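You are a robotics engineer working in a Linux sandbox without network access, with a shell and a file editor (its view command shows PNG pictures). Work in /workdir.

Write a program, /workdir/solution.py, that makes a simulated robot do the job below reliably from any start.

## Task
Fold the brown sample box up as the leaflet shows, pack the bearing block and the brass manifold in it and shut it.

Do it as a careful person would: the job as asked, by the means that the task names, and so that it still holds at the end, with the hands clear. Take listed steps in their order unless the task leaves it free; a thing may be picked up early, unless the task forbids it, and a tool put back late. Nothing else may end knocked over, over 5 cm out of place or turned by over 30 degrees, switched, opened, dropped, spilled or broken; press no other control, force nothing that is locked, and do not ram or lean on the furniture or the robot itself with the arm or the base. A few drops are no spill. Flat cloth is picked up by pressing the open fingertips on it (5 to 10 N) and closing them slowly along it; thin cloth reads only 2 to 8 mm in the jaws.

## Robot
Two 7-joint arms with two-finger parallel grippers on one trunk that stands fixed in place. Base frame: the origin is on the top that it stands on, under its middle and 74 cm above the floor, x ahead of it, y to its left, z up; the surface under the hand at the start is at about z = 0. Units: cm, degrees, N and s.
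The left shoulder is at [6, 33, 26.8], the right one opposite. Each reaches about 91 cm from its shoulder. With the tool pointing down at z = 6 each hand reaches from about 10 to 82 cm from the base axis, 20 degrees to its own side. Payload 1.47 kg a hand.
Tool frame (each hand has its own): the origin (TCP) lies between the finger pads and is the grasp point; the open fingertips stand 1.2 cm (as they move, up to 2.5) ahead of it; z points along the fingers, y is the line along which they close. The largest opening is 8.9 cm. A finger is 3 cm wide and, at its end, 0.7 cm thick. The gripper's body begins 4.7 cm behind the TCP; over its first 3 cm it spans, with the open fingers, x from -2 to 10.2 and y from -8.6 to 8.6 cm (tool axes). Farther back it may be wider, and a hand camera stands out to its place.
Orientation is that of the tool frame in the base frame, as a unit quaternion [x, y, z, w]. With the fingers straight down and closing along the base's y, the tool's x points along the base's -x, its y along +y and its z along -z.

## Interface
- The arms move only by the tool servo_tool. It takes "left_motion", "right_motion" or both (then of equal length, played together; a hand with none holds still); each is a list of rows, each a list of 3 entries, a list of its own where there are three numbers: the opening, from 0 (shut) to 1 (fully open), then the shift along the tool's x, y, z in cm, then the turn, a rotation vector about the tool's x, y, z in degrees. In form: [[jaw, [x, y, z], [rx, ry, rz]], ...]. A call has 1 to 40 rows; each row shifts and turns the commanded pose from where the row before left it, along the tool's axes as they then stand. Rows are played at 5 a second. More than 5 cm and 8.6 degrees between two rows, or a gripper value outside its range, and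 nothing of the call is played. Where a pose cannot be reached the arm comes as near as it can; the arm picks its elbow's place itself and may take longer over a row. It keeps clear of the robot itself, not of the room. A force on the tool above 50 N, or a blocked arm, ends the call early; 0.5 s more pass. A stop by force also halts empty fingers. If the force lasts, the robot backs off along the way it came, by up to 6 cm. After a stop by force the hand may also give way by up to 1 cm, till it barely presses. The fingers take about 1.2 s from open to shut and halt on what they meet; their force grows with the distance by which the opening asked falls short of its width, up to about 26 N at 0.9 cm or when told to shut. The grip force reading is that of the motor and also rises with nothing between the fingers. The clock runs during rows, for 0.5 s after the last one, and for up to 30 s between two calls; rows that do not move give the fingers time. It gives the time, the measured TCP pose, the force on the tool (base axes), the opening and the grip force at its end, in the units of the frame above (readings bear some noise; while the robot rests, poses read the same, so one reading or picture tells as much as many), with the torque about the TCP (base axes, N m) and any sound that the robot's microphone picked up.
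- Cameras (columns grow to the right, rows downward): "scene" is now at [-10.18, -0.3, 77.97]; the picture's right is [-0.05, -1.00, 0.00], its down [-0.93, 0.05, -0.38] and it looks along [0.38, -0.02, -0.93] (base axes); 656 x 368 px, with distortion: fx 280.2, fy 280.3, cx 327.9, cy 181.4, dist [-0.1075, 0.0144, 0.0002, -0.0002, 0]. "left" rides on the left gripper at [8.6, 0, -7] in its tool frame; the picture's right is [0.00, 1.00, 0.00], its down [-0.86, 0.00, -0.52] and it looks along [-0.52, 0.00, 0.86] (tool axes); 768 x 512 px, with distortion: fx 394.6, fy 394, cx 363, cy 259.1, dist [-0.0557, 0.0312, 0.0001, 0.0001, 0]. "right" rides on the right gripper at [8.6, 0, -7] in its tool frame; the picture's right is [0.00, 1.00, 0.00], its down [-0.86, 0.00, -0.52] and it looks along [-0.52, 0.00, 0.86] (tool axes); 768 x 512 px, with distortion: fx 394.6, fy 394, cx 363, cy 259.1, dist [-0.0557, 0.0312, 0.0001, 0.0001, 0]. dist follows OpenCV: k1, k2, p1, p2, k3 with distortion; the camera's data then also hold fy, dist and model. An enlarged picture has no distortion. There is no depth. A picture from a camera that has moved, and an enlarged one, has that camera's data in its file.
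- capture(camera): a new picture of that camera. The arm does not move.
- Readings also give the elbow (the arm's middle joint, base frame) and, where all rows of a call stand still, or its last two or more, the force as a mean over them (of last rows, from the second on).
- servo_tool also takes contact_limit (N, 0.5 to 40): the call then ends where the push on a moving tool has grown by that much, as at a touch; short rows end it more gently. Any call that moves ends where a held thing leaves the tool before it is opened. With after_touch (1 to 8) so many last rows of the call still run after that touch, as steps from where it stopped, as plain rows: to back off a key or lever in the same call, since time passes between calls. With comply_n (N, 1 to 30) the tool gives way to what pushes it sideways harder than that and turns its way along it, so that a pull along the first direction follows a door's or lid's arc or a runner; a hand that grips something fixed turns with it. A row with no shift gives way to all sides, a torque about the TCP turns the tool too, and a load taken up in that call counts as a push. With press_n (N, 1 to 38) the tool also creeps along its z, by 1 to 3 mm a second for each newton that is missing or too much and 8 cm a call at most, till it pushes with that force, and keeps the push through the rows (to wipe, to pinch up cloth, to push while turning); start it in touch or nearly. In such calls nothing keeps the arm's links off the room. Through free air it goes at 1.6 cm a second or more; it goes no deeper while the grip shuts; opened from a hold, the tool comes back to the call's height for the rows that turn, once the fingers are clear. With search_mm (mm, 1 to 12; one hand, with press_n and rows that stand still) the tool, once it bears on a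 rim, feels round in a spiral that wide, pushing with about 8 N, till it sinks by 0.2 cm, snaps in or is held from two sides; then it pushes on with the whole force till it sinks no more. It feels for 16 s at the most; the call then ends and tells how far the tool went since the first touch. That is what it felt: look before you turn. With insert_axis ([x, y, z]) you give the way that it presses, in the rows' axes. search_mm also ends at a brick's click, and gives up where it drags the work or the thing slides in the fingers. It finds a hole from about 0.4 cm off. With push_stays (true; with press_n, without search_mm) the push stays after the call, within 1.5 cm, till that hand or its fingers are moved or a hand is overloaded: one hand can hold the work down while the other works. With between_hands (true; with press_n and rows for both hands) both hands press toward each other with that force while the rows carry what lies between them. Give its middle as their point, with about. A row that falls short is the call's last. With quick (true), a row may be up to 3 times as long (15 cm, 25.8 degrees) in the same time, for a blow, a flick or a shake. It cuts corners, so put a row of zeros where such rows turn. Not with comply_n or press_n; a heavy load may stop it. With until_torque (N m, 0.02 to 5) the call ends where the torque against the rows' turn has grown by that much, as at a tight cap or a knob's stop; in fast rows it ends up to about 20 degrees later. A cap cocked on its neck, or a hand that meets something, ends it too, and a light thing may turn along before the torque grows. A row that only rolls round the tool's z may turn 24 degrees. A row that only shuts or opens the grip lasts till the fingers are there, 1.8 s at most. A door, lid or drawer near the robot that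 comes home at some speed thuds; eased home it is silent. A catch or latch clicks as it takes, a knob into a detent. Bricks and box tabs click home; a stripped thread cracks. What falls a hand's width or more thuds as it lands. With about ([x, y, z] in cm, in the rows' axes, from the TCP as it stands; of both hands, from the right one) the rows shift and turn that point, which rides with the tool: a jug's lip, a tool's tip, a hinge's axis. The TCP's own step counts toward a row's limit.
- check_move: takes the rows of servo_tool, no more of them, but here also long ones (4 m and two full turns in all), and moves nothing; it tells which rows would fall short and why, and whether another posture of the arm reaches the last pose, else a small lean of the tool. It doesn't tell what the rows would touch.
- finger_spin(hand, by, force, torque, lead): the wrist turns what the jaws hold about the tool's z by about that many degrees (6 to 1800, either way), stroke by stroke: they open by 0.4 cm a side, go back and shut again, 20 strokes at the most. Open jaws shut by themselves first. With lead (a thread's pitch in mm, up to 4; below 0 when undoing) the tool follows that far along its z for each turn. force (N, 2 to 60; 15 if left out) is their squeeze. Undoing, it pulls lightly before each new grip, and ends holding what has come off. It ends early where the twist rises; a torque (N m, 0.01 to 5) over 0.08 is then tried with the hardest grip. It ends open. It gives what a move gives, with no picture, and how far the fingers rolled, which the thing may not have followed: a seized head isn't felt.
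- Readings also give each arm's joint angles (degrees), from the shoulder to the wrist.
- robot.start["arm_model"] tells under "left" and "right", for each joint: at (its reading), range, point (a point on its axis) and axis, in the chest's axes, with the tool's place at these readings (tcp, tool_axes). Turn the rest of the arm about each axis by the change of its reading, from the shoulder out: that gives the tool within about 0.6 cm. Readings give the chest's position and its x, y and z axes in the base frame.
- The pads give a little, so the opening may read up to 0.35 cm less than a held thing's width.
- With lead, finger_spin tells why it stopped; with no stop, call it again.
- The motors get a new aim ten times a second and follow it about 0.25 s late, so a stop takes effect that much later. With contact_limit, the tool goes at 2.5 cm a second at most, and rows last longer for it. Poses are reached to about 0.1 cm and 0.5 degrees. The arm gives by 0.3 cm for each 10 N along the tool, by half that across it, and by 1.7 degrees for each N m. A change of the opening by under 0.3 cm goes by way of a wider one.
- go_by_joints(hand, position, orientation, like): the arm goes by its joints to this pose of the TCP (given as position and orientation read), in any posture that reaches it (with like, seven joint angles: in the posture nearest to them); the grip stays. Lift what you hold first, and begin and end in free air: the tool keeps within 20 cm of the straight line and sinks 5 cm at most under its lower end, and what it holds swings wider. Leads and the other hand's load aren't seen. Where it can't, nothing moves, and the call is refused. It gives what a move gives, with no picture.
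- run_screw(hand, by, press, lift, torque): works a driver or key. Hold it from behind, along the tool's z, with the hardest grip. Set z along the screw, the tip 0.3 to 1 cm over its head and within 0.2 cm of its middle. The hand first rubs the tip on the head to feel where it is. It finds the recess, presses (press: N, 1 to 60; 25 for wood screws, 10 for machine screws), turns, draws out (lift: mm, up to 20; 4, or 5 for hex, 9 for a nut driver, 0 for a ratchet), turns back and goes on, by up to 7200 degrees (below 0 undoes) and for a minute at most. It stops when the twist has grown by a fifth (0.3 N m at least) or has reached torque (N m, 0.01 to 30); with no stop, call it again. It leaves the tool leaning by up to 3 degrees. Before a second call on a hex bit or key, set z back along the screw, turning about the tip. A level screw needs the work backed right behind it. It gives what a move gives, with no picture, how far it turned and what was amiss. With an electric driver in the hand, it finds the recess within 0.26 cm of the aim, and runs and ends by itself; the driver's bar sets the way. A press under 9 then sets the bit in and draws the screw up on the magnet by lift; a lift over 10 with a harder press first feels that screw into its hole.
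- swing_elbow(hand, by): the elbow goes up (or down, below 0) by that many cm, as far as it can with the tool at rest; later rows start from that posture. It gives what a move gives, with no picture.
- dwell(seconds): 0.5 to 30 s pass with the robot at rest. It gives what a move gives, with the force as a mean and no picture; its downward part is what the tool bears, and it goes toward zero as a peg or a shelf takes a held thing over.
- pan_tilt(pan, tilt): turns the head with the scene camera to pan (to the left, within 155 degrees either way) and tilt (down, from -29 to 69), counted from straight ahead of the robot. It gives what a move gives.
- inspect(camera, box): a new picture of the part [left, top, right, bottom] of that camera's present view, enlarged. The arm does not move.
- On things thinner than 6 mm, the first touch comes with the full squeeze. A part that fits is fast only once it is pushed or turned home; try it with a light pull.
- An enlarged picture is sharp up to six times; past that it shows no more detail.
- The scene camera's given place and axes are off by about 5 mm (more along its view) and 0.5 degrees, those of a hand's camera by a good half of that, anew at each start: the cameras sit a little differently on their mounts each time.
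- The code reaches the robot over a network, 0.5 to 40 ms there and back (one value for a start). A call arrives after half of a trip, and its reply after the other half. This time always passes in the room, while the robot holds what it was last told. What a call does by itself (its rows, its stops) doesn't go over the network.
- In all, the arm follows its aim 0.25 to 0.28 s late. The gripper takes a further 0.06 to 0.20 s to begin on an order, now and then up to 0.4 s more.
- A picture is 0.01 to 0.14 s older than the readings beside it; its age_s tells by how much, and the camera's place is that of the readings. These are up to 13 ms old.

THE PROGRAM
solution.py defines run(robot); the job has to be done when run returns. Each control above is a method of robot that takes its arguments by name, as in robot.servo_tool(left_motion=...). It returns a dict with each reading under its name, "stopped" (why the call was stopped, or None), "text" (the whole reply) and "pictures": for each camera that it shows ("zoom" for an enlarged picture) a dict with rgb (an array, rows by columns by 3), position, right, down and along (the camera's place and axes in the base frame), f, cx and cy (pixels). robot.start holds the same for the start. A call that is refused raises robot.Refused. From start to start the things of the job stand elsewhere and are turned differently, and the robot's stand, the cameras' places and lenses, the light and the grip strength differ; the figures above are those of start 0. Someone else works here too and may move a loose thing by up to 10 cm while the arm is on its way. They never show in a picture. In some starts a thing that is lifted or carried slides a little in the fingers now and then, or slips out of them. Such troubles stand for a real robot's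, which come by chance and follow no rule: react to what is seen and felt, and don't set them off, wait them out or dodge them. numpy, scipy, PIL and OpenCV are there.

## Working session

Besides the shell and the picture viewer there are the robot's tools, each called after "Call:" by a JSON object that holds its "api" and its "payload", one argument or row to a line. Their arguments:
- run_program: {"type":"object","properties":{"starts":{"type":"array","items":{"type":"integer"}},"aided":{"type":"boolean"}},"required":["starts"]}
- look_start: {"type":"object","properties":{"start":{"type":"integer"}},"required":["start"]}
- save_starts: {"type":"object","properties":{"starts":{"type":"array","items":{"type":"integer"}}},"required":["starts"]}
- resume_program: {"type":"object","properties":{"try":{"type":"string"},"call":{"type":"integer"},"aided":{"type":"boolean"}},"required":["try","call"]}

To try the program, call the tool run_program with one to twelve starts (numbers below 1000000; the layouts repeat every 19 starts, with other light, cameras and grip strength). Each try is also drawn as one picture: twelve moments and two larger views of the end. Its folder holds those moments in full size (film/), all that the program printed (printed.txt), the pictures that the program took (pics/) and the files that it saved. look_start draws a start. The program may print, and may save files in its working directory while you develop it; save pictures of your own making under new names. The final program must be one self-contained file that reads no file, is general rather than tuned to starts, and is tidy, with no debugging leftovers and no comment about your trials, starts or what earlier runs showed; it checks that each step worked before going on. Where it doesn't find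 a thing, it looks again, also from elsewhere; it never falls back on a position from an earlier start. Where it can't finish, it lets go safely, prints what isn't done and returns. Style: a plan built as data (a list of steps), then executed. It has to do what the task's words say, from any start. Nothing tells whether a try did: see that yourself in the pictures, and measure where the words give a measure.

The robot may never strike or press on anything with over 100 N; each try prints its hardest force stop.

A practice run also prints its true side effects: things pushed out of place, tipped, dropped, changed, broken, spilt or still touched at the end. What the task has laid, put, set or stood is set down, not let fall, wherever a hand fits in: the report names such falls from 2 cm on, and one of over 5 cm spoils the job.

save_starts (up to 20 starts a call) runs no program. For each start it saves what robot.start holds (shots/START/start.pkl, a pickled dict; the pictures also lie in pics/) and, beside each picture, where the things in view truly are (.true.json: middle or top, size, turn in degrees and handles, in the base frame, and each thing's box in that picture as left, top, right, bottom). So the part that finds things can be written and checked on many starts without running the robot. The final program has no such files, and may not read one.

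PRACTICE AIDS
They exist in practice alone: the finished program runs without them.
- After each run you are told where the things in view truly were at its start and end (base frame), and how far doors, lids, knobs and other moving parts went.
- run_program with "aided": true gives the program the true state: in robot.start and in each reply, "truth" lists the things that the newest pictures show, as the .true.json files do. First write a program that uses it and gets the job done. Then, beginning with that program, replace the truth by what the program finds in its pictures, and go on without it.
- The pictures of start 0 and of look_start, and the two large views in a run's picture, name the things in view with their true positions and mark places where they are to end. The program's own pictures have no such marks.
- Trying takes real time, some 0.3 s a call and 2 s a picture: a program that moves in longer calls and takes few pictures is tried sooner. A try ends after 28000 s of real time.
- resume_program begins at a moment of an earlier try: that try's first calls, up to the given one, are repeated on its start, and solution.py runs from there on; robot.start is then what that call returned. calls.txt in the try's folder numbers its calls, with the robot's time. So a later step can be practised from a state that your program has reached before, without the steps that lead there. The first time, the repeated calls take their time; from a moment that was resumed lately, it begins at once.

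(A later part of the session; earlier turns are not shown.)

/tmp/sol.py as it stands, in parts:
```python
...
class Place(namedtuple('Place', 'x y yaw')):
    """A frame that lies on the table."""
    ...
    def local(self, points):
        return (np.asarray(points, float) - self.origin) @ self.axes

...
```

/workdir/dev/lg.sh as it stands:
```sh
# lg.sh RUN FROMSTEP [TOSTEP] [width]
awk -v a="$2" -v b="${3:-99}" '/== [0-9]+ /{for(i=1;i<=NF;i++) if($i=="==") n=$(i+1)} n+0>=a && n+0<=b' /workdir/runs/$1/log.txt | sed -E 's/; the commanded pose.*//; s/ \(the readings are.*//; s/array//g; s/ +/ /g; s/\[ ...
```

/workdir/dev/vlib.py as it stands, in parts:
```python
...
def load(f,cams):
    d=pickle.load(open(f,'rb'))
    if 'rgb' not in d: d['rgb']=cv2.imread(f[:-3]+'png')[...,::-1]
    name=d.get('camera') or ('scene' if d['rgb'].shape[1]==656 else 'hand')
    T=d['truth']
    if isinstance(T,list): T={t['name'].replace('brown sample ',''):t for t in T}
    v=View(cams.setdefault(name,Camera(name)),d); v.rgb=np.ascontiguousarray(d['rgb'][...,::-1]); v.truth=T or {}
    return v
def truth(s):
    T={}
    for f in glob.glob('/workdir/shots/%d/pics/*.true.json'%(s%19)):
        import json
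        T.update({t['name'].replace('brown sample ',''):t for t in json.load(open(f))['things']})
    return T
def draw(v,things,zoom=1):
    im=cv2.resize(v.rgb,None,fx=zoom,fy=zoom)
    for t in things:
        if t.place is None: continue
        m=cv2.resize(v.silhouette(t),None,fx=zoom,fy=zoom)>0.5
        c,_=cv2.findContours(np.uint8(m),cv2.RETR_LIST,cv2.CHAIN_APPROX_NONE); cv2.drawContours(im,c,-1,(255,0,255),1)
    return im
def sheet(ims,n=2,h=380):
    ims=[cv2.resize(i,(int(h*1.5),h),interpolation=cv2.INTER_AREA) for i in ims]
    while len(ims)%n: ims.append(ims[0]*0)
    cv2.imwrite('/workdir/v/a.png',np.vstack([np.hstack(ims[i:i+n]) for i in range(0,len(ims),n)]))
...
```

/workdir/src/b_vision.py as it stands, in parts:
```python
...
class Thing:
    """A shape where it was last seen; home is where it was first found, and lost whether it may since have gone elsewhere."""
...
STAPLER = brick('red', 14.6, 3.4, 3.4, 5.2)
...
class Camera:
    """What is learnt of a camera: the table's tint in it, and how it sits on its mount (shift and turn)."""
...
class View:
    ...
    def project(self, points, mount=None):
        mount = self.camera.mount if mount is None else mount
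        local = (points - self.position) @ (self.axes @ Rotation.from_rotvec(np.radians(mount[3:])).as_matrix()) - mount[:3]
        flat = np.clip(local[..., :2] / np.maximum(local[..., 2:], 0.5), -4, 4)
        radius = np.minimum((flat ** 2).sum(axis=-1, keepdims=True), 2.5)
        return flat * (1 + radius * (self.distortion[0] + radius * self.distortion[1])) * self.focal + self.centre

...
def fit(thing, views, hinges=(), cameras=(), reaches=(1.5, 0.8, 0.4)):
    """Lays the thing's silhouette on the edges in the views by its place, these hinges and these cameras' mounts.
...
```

```bash
cd /workdir && sh dev/lg.sh 078_start26 3 5 170 | grep -B9 -A8 "TROUBLE"; echo; sh dev/lg.sh 078_start43 3 5 170 | grep -B9 -A8 "TROUBLE"; echo; sh dev/lg.sh 078_start33 3 3 170 | grep -B5 -A4 "50 N"; echo;  sh dev/lg.sh 078_start39 3 3 170 | grep -B5 -A8 "TROUBLE"
```

```text
 231 bear r tip [27.43 -7.66 0.29] err [0.23 0.11 0.68] F [-2 -5 23] w 0.02 [58 -2 -5 162 68 11 -12]
 232 bear r tip [27.44 -7.67 0.28] err [0.3 0.29 0.83] F [-2 -3 28] w 0.02 [58 -2 -5 162 69 11 -14]
 234 bear r tip [27.43 -7.66 0.29] err [0.38 0.41 0.89] F [0 -1 25] w 0.02 [58 -2 -5 162 70 11 -14]
 235 bear r tip [27.43 -7.66 0.28] err [0.39 0.44 0.98] F [-1 -2 29] w 0.02 [58 -2 -5 162 70 11 -15]
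 235 holds r tip [0.11 -4.98 0.28] err [0.38 0.44 0.98] F [-1 -2 29] w 0.02 [58 -2 -5 162 70 11 -15]
 235 <46> box (27.5 -2.5 -0.6) err 0.17 0.23 0.4 nw=4 sh 1.00
 235 <46> box (27.5 -2.5 -0.6) err 0.17 0.23 0.4 sh 1.00
 240 touch 0.04 l tip [3.49 0.01 0.18] err [0.65 0.01 0.01] F [8 -2 3] w 4.13 [-16 -44 101 146 62 44 124]
 242 >> stopped in row 2 (right hand): F passed its limit at 50 N
 242 TROUBLE stopped in row 2 (right hand): F passed its limit at 50 N
 242 l tip [-11.94 -0.42 0.22] err [0. 0. 0.] F [-1 1 0] w 4.0 [-17 -44 101 145 62 44 124]
 242 r tip [0.13 -5.28 0.41] err [0. 0. 0.] F [-1 -3 5] w 0.02 [58 -2 -5 162 70 11 -14]
 256 elbow l tip [15.03 -2.76 21.54] err [0.03 0.03 -0.02] F [0 0 -1] w 4.0 [61 -22 16 136 1 64 164]
 258 <48> box (27.8 -2.6 -1.4) err 0.08 0.14 -0.4 sh 1.00
 258 <48> box (27.8 -2.6 -1.4) err 0.08 0.14 -0.4 sh 1.00
 266 bear r tip [27.6 -7.52 0.36] err [-0.05 0.03 0.16] F [-1 -1 6] w 0.02 [57 -2 -4 162 66 12 -10]
 268 bear r tip [27.65 -7.48 0.32] err [0.05 0.11 0.41] F [-4 -2 14] w 0.02 [57 -1 -4 162 67 12 -11]
 269 bear r tip [27.65 -7.48 0.3] err [0.2 0.19 0.69] F [-1 -2 17] w 0.02 [57 -1 -4 162 69 11 -12]

 166 bear r tip [27.67 -7.54 0.3] err [0.16 0.15 0.69] F [-2 -3 21] w 0.0 [59 -1 -6 162 68 12 -13]
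 168 bear r tip [27.68 -7.54 0.29] err [0.26 0.26 0.87] F [-2 -3 26] w 0.0 [59 -1 -6 162 69 12 -14]
 169 bear r tip [27.68 -7.54 0.29] err [0.32 0.38 0.96] F [-2 -1 25] w 0.0 [59 -1 -6 162 69 12 -15]
 170 bear r tip [27.67 -7.53 0.29] err [0.39 0.41 1.06] F [0 -2 28] w 0.0 [59 -1 -6 162 70 12 -15]
 170 holds r tip [0.03 -5.03 0.29] err [0.39 0.41 1.06] F [0 -2 28] w 0.0 [59 -1 -6 162 70 12 -15]
 170 <31> box (27.9 -2.3 0.1) err 0.26 0.17 0.1 nw=4 sh 1.00
 170 <31> box (27.9 -2.3 0.1) err 0.26 0.17 0.1 sh 1.00
 175 touch 0.04 l tip [3.53 0.06 0.16] err [0.67 0.06 -0.01] F [13 -3 6] w 4.27 [-15 -59 97 144 73 57 118]
 177 >> stopped in row 2 (right hand): F passed its limit at 50 N
 177 TROUBLE stopped in row 2 (right hand): F passed its limit at 50 N
 177 l tip [-12.1 -0.5 0.2] err [0. 0. 0.] F [0 2 3] w 3.97 [-15 -59 97 144 73 57 118]
 177 r tip [-0.1 -5.29 0.39] err [0. 0. 0.] F [0 -1 2] w 0.0 [59 -2 -6 162 70 12 -15]
 192 elbow l tip [15.27 -2.89 21.54] err [0. -0.01 -0.02] F [1 0 0] w 3.97 [41 -25 33 136 10 64 158]
 194 <33> box (28.0 -2.4 -0.9) err 0.12 0.07 0.1 nw=-1 sh 1.00
 194 <33> box (28.0 -2.4 -0.9) err 0.12 0.07 0.1 sh 1.00
 194 drag [('left', (0, 27, 0), ([0., 0., -1.])), ('right', (0, -12.3, 0), ([0., 0., -1.]))] [27. -2.5 0.]
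 201 <36> box (28.0 -2.5 -0.8) err 0.07 0.03 0.2 sh 0.96
 204 pressed l tip [28.44 24.55 0.27] err [0.07 0.03 0.32] F [-3 2 10] w 0.0 [58 -22 -49 173 -39 27 46]

 110 == 3 lay the blank out call 59 real 180
 110 drag [('left', (0, 27, 0), ([-0.2, 0.1, -1.])), ('right', (6, 11.5, 0), ([0., 0., -1.]))] [18.2 -10.44 2.21]
 121 <16> box (10.2 -17.4 3.0) err 0.25 0.38 0.0 sh 0.92
 125 pressed l tip [8.66 9.52 0.5] err [-0.08 -0.03 0.41] F [-3 5 14] w 0.0 [18 -25 66 166 52 45 38]
 125 pressed r tip [15.56 -5.71 0.26] err [0.02 -0.08 0.31] F [-2 -2 11] w 0.0 [-6 -96 89 158 91 96 15]
 130 >> stopped in row 24 (right hand): F passed its limit at 50 N
 130 dragged l tip [15.38 14.54 0.57] err [0. 0. 0.] F [0 0 2] w 0.0 [16 -24 50 171 41 42 27]
 130 dragged r tip [21.75 -0.52 0.27] err [0. 0. 0.] F [-2 -1 2] w 0.0 [-28 -50 97 145 69 55 16]
 132 <19> box (15.4 -12.5 1.6) err -0.02 0.41 0.6 sh 0.99
 132 drag [('left', (0, 27, 0), ([-0.2, 0. , -1.])), ('right', (10.8, -10, 0), ([0., 0., -1.]))] [21.77 -7. 0.73]

 76 elbow r tip [41.51 -58.04 37.37] err [0.02 0.02 -0.02] F [0 0 0] w 0.0 [-18 -31 -22 126 9 58 -42]
 80 <13> box (0.0 -16.1 -8.4) err 0.34 0.25 0.6 sh 1.00
 84 pressed l tip [12.82 5.21 0.27] err [0.02 -0.01 0.32] F [-2 2 8] w 0.0 [1 -70 89 159 81 72 19]
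 84 pressed r tip [11.38 -12.74 0.52] err [-0.08 0.04 0.43] F [-4 -5 18] w 0.0 [30 -24 45 172 44 41 39]
 86 >> left hand out of reach, approached as far as the arm can: row 5 (row 5: the arm would meet the robot's body; short by 0.3 cm and 0.0 degrees)
 86 TROUBLE a pose was out of reach
 86 l tip [10.4 23.58 0.29] err [0. 0. 0.] F [-1 1 8] w 0.0 [-2 -91 89 159 89 92 16]
 86 r tip [12.16 5.99 0.54] err [0. 0. 0.] F [-7 -6 20] w 0.0 [26 -20 45 170 40 39 38]
 90 drag [('left', (9.5, 23, 0), ([0., 0., -1.])), ('right', (10.8, 5, 0), ([-0.2, -0.1, -1.]))] [2.45 -14.88 -7.6]
 97 elbow l tip [13.75 5.71 21.53] err [-0.01 0.02 -0.02] F [0 -1 0] w 0.0 [53 -41 18 148 12 71 58]
 98 <16> box (1.3 -15.8 -7.7) err 0.33 0.24 0.3 sh 1.00
 102 pressed l tip [13.88 5.69 0.26] err [0.04 -0.07 0.31] F [-1 3 9] w 0.0 [49 -9 28 166 11 21 63]
 102 pressed r tip [12.68 -12.17 0.52] err [-0.03 0.09 0.43] F [-4 -6 19] w 0.0 [26 -21 47 170 41 40 37]
 104 dragged l tip [15.32 6.74 0.26] err [-0.01 -0.25 0.31] F [-3 0 8] w 0.0 [48 -10 26 168 12 21 59]
```

```bash
cd /workdir && for s in 21 33 35 39 43 26 27; do echo "-- $s: $(grep -E '== ' runs/078_start$s/log.txt | awk '{printf "%s:%s ", $3, $1}')"; done; sh dev/lg.sh 078_start43 21 25 170 | grep -vE "bear "
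```

```text
-- 21: 0:0 1:23 2:50 3:67 4:125 5:186 6:224 7:244 8:284 9:292 10:316 11:362 12:372 13:429 14:460 15:496 16:570 17:626 18:664 19:700 20:736 21:773 22:815 23:877 24:877 25:902 
-- 33: 0:0 1:23 2:94 3:110 4:183 5:244 6:282 7:301 8:338 9:346 10:372 11:417 12:427 13:487 14:518 15:554 16:626 17:683 18:719 19:753 20:789 21:827 22:870 23:939 24:967 25:998 
-- 35: 0:0 1:20 2:80 3:101 4:197 5:280 6:362 7:386 8:423 9:432 10:508 11:550 12:560 13:616 14:648 15:682 16:764 17:818 18:855 19:890 20:925 21:958 22:1000 23:1066 24:1084 25:1136 
-- 39: 0:0 1:22 2:52 3:68 4:173 5:231 6:315 7:334 8:373 9:382 10:457 11:501 12:510 13:568 14:600 15:637 16:718 17:777 18:812 19:846 20:880 21:914 22:957 23:1025 24:1043 25:1077 
-- 43: 0:0 1:21 2:52 3:99 4:149 5:272 6:309 7:328 8:368 9:378 10:402 11:448 12:458 13:516 14:547 15:587 16:668 17:726 18:762 19:797 20:832 21:866 22:918 23:990 24:1007 25:1056 
-- 26: 0:0 1:22 2:54 3:134 4:216 5:314 6:375 7:394 8:432 9:463 10:489 11:532 12:542 13:599 14:632 15:666 16:747 17:804 18:839 19:874 20:881 21:987 
-- 27: 0:0 1:38 2:104 3:126 4:171 5:234 6:279 7:300 8:340 9:349 10:374 11:420 12:433 13:488 14:519 15:557 16:644 17:702 18:738 19:773 20:808 
 866 == 21 pack the manifold call 477 real 1386
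 866 tight 0.78 to carry the manifold
 877 elbow l tip [29.39 -14.65 34.68] err [0.05 0.03 -0.02] F [0 0 0] w 5.89 [12 -8 45 105 18 64 -39]
 878 by joints left [12. -8. 45. 105. 18. 64. -39.] [-66. -24. -1. 116. 12. 104. -142.]
 878 TROUBLE go_by_joints was refused: it found no way there; nothing moved
 878 l tip [3.2 1.17 34.71] err [0.05 0.02 0.01] F [0 0 0] w 5.89 [12 -8 45 105 18 64 -39]
 878 r tip [15.27 -42.23 37.33] err [0. 0. 0.] F [0 0 0] w 0.02 [13 -43 -42 126 -15 59 -23]
 878 tight 0.78 to carry the manifold
 885 elbow l tip [29.39 -14.66 34.71] err [0.05 0.02 0.01] F [1 0 0] w 5.89 [12 -8 45 105 18 64 -39]
 886 by joints left [12. -8. 45. 105. 18. 64. -39.] [-66. -24. -1. 116. 12. 104. -142.]
 891 <97> manifold (22.0 54.5 -75.3) err -0.02 -0.30 0.7 sh 1.00
 891 tight 0.78 to carry the manifold
 891 carry manifold left [22.7 -15.86 -89.82] lift 15 15 z [0. -0.34 -0.94]
 901 GRASP manifold 98
 916 set l tip [22.62 -14.4 1.12] err [-0.07 -0.1 0.16] F [0 0 -2] w 3.19 [32 23 32 138 -25 5 -5]
 918 <99> manifold (22.5 -15.8 -90.0) err -0.07 -0.21 0.0 sh 1.00
 918 == 22 shut the box call 499 real 1466
 922 elbow r tip [41.62 -58.02 37.35] err [0.02 0. 0.02] F [1 0 0] w 0.02 [-26 -29 -15 126 15 59 -47]
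 927 elbow l tip [22.69 -14.35 19.73] err [0. -0.05 0.03] F [0 0 -1] w 4.57 [7 -12 59 131 29 40 -42]
 929 by joints left [9. -19. 49. 112. 27. 66. -39.] [42. -38. 1. 127. 0. 92. 133.]
 934 <101> box (26.2 -16.1 0.3) err 0.03 -0.26 0.3 l=-3 sh 1.00
 934 <101> box (26.2 -16.1 0.3) err 0.03 -0.26 0.3 sh 1.00
 952 swung l tip [1. 2.44 8.58] err [0.01 -0.03 0.03] F [0 0 2] w 0.0 [175 -20 -115 137 -20 17 75]
 952 swung r tip [0.91 -10.91 3.3] err [-0.09 0. -0.01] F [-1 -1 1] w 0.02 [-7 -4 -22 166 50 59 -71]
 960 [102r] fl=57 l=63 b=90 fbe=90 nbe=90
 964 tucked l tip [1.01 4.11 5.7] err [0.01 0.11 0.03] F [0 1 0] w 8.89 [175 -25 -126 144 -48 -4 91]
 964 tucked r tip [0.94 -6.61 6.52] err [-0.06 -0.03 0.05] F [0 -2 1] w 0.02 [3 -40 10 177 38 45 -18]
 964 [104r] fl=113 l=71 b=85
 967 lowered l tip [1.01 3.99 5.1] err [0.02 0.05 0.22] F [-1 4 7] w 8.86 [174 -27 -118 138 -44 13 91]
 967 lowered r tip [0.99 -6.98 6.51] err [-0.02 0.01 -0.02] F [1 -3 -3] w 0.02 [2 -39 4 177 39 46 -24]
 968 >> stopped in row 5 (left hand): the held thing left the tool
 969 [106r] l=78 fl=95 b=88
 974 pressed l tip [0.97 3.97 4.84] err [-0.02 0.02 -0.03] F [0 0 0] w 8.53 [175 -28 -119 138 -45 14 91]
 974 pressed r tip [0.94 -4.96 5.93] err [-0.06 -0.06 0.02] F [0 0 1] w 0.02 [5 -38 14 177 43 43 -17]
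 987 elbow l tip [27.19 -3.1 19.73] err [0.03 0. 0.] F [0 0 0] w 8.53 [75 -24 -20 147 7 38 50]
 990 [108l] fl=87 l=92
 990 <109> box (26.2 -16.4 -0.2) err 0.05 -0.26 -0.2 b=97 fl=88 l=99 sh 1.00
 990 <109> box (26.2 -16.4 -0.2) err 0.05 -0.26 -0.2 b=90 l=103 sh 1.00
 990 == 23 push the box aside call 543 real 1582
 990 push right [22. -16. -0.21] [-1. 0. 0.] [0. 0. -1.]
 996 by joints right [-43. -54. 14. 133. 12. 100. 57.] [29. -22. -1. 115. -0. 87. -152.]
 1007 <111> box (21.9 -16.1 -0.4) err -0.05 0.08 -0.4 b=88 l=92 sh 1.00
 1007 == 24 put back what was moved call 551 real 1600
 1008 by joints right [33. -32. 0. 122. 0. 89. -147.] [21. -0. 0. 94. -0. 86. 125.]
 1016 <112> stapler (50.0 -16.0 76.3) err 0.08 0.74 0.3 sh 0.77
 1016 carry stapler right [39.67 -14.8 76.47] lift 7 3 z [0. 0. -1.]
 1022 GRASP stapler 113
 1027 set r tip [39.69 -14.84 0.2] err [0.02 -0.04 0.07] F [-1 -1 0] w 3.79 [25 8 3 147 -1 25 132]
 1029 <114> stapler (39.7 -14.9 76.5) err 0.19 0.74 -0.5 sh 0.76
 1029 slide left [-2. 20. 13.14] [-0.17 -0.94 -0.3] [-0.47 0.34 -0.81] [48.61 15.81 -10.89]
 1037 elbow l tip [41.53 57.98 37.83] err [0.01 -0.02 -0.07] F [0 0 0] w 0.0 [-24 -30 -17 126 13 60 -45]
 1042 <115> leaflet (54.8 15.8 -1.9) err 0.07 -0.24 -0.9 sh 1.00
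 1051 <116> leaflet (49.3 15.9 -10.5) err 0.07 -0.14 -0.5 sh 1.00
 1056 == 25 take the hands away call 577 real 1650
 1059 elbow r tip [41.53 -58.1 37.54] err [0.01 -0.09 0.08] F [0 1 0] w 0.0 [-18 -31 -21 126 10 58 -42]
 1061 PRINT The box is folded, packed and shut.
 1061 END call 580 real 1653
```

```bash
cd /workdir && cat > dev/tv8.py <<'E'
exec(open('/workdir/dev/vlib.py').read())
ims=[]
def go(r,st,k,shape):
    S=pickle.load(open('runs/%s/state%02d.pkl'%(r,st),'rb')); cams={}
    for n,(t,m) in S['cameras'].items(): cams[n]=Camera(n); cams[n].tint,cams[n].mount=t,m
    v=load('runs/%s/p%02d.pkl'%(r,k),cams); t=v.truth['stapler']
    T=Thing('stapler',shape,{},Place(*t['centre'][:2],t['yaw']))
    c=np.int32(v.project(T.place.origin+3*Z)); 
    sh=fit(T,[v],reaches=(1.2,.7,.4)); print(r,k,'%.2f'%sh,Place(*t['centre'][:2],t['yaw']).local(T.place.origin),'%.1f'%(T.place.yaw-t['yaw']),t.get('size'))
    im=draw(v,[T]); im=cv2.copyMakeBorder(im,200,200,250,250,0)[c[1]+50:c[1]+350,c[0]+25:c[0]+475]
    ims.append(im)
shape=eval(sys.argv[1]) if len(sys.argv)>1 else STAPLER
for a in (('078_start43',24,112),('078_start43',24,114),('078_start27',3,15),('078_start25',3,8),('078_start26',3,8),('078_start26',3,10)): go(*a,shape)
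sheet(ims,3,270)
E
python dev/tv8.py
```

```text
078_start43 112 0.77 [0.73 0.1  0.  ] 0.3 [15.0, 3.8, 3.2]
078_start43 114 0.76 [ 0.77 -0.02  0.  ] -0.5 [15.0, 3.8, 3.2]
078_start27 15 0.87 [-0.33  0.08  0.  ] -0.7 [15.0, 3.8, 3.2]
078_start25 8 1.00 [-0.38  0.19  0.  ] -0.2 [15.0, 3.8, 3.2]
078_start26 8 0.97 [-0.6  -0.18  0.  ] -0.1 [15.0, 3.8, 3.2]
078_start26 10 0.95 [-0.46 -0.13  0.  ] -0.1 [15.0, 3.8, 3.2]
```

View /workdir/v/a.png

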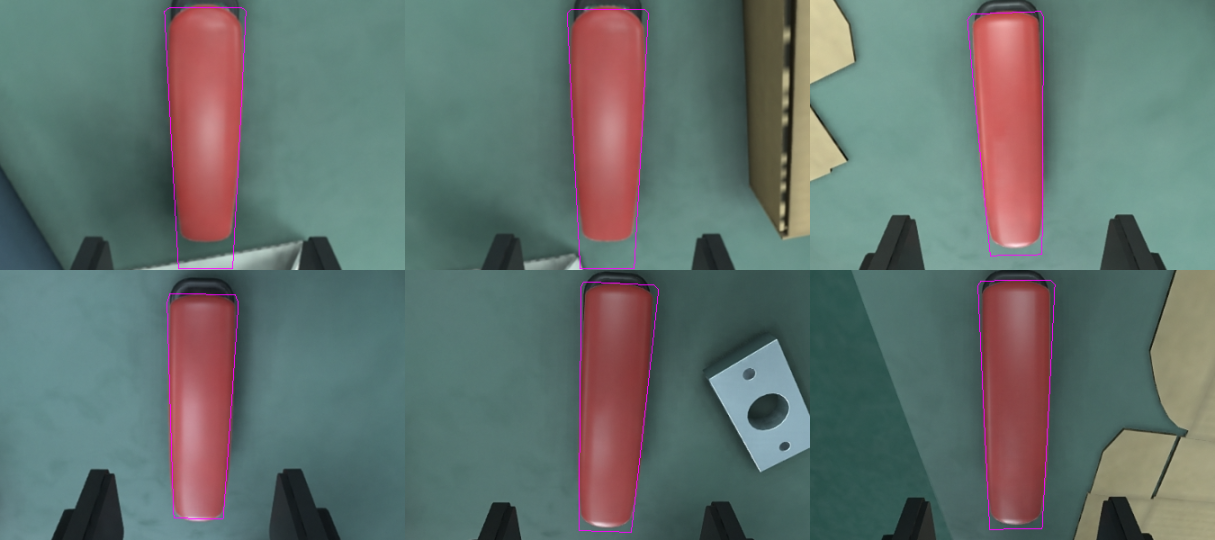

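```bash
cd /workdir && for sh in "brick('red',14.0,3.4,3.4,5.2)" "brick('red',14.0,3.4,3.2,4.8)" "brick('red',13.8,3.3,3.6,4.8)" "brick('red',14.0,3.3,3.4,4.8,0.7)"; do echo $sh; python dev/tv8.py "$sh" | cut -c1-60; done
```

```text
brick('red',14.0,3.4,3.4,5.2)
078_start43 112 0.79 [0.43 0.09 0.  ] 0.3 [15.0, 3.8, 3.2]
078_start43 114 0.79 [ 0.47 -0.02  0.  ] -0.5 [15.0, 3.8, 3.
078_start27 15 1.00 [0.06 0.07 0.  ] -0.7 [15.0, 3.8, 3.2]
078_start25 8 1.00 [-0.27  0.19  0.  ] -0.2 [15.0, 3.8, 3.2]
078_start26 8 1.00 [-0.3  -0.18  0.  ] -0.0 [15.0, 3.8, 3.2]
078_start26 10 1.00 [-0.16 -0.13  0.  ] -0.1 [15.0, 3.8, 3.2
brick('red',14.0,3.4,3.2,4.8)
078_start43 112 0.82 [0.44 0.09 0.  ] 0.3 [15.0, 3.8, 3.2]
078_start43 114 0.82 [ 0.48 -0.02  0.  ] -0.5 [15.0, 3.8, 3.
078_start27 15 1.00 [-0.01  0.08  0.  ] -0.7 [15.0, 3.8, 3.2
078_start25 8 1.00 [-0.31  0.18  0.  ] -0.1 [15.0, 3.8, 3.2]
078_start26 8 1.00 [-0.43 -0.2   0.  ] -0.0 [15.0, 3.8, 3.2]
078_start26 10 1.00 [-0.27 -0.13  0.  ] -0.1 [15.0, 3.8, 3.2
brick('red',13.8,3.3,3.6,4.8)
078_start43 112 0.84 [0.26 0.09 0.  ] 0.3 [15.0, 3.8, 3.2]
078_start43 114 0.84 [ 0.3  -0.02  0.  ] -0.5 [15.0, 3.8, 3.
078_start27 15 1.00 [0.06 0.08 0.  ] -0.7 [15.0, 3.8, 3.2]
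078_start25 8 0.94 [-0.02  0.18  0.  ] -0.1 [15.0, 3.8, 3.2]
078_start26 8 1.00 [-0.38 -0.19  0.  ] -0.0 [15.0, 3.8, 3.2]
078_start26 10 1.00 [-0.22 -0.13  0.  ] -0.1 [15.0, 3.8, 3.2
brick('red',14.0,3.3,3.4,4.8,0.7)
078_start43 112 0.85 [0.41 0.09 0.  ] 0.3 [15.0, 3.8, 3.2]
078_start43 114 0.85 [ 0.45 -0.02  0.  ] -0.5 [15.0, 3.8, 3.
078_start27 15 1.00 [0.02 0.08 0.  ] -0.7 [15.0, 3.8, 3.2]
078_start25 8 1.00 [-0.22  0.18  0.  ] -0.1 [15.0, 3.8, 3.2]
078_start26 8 1.00 [-0.42 -0.19  0.  ] -0.0 [15.0, 3.8, 3.2]
078_start26 10 1.00 [-0.27 -0.13  0.  ] -0.1 [15.0, 3.8, 3.2
```

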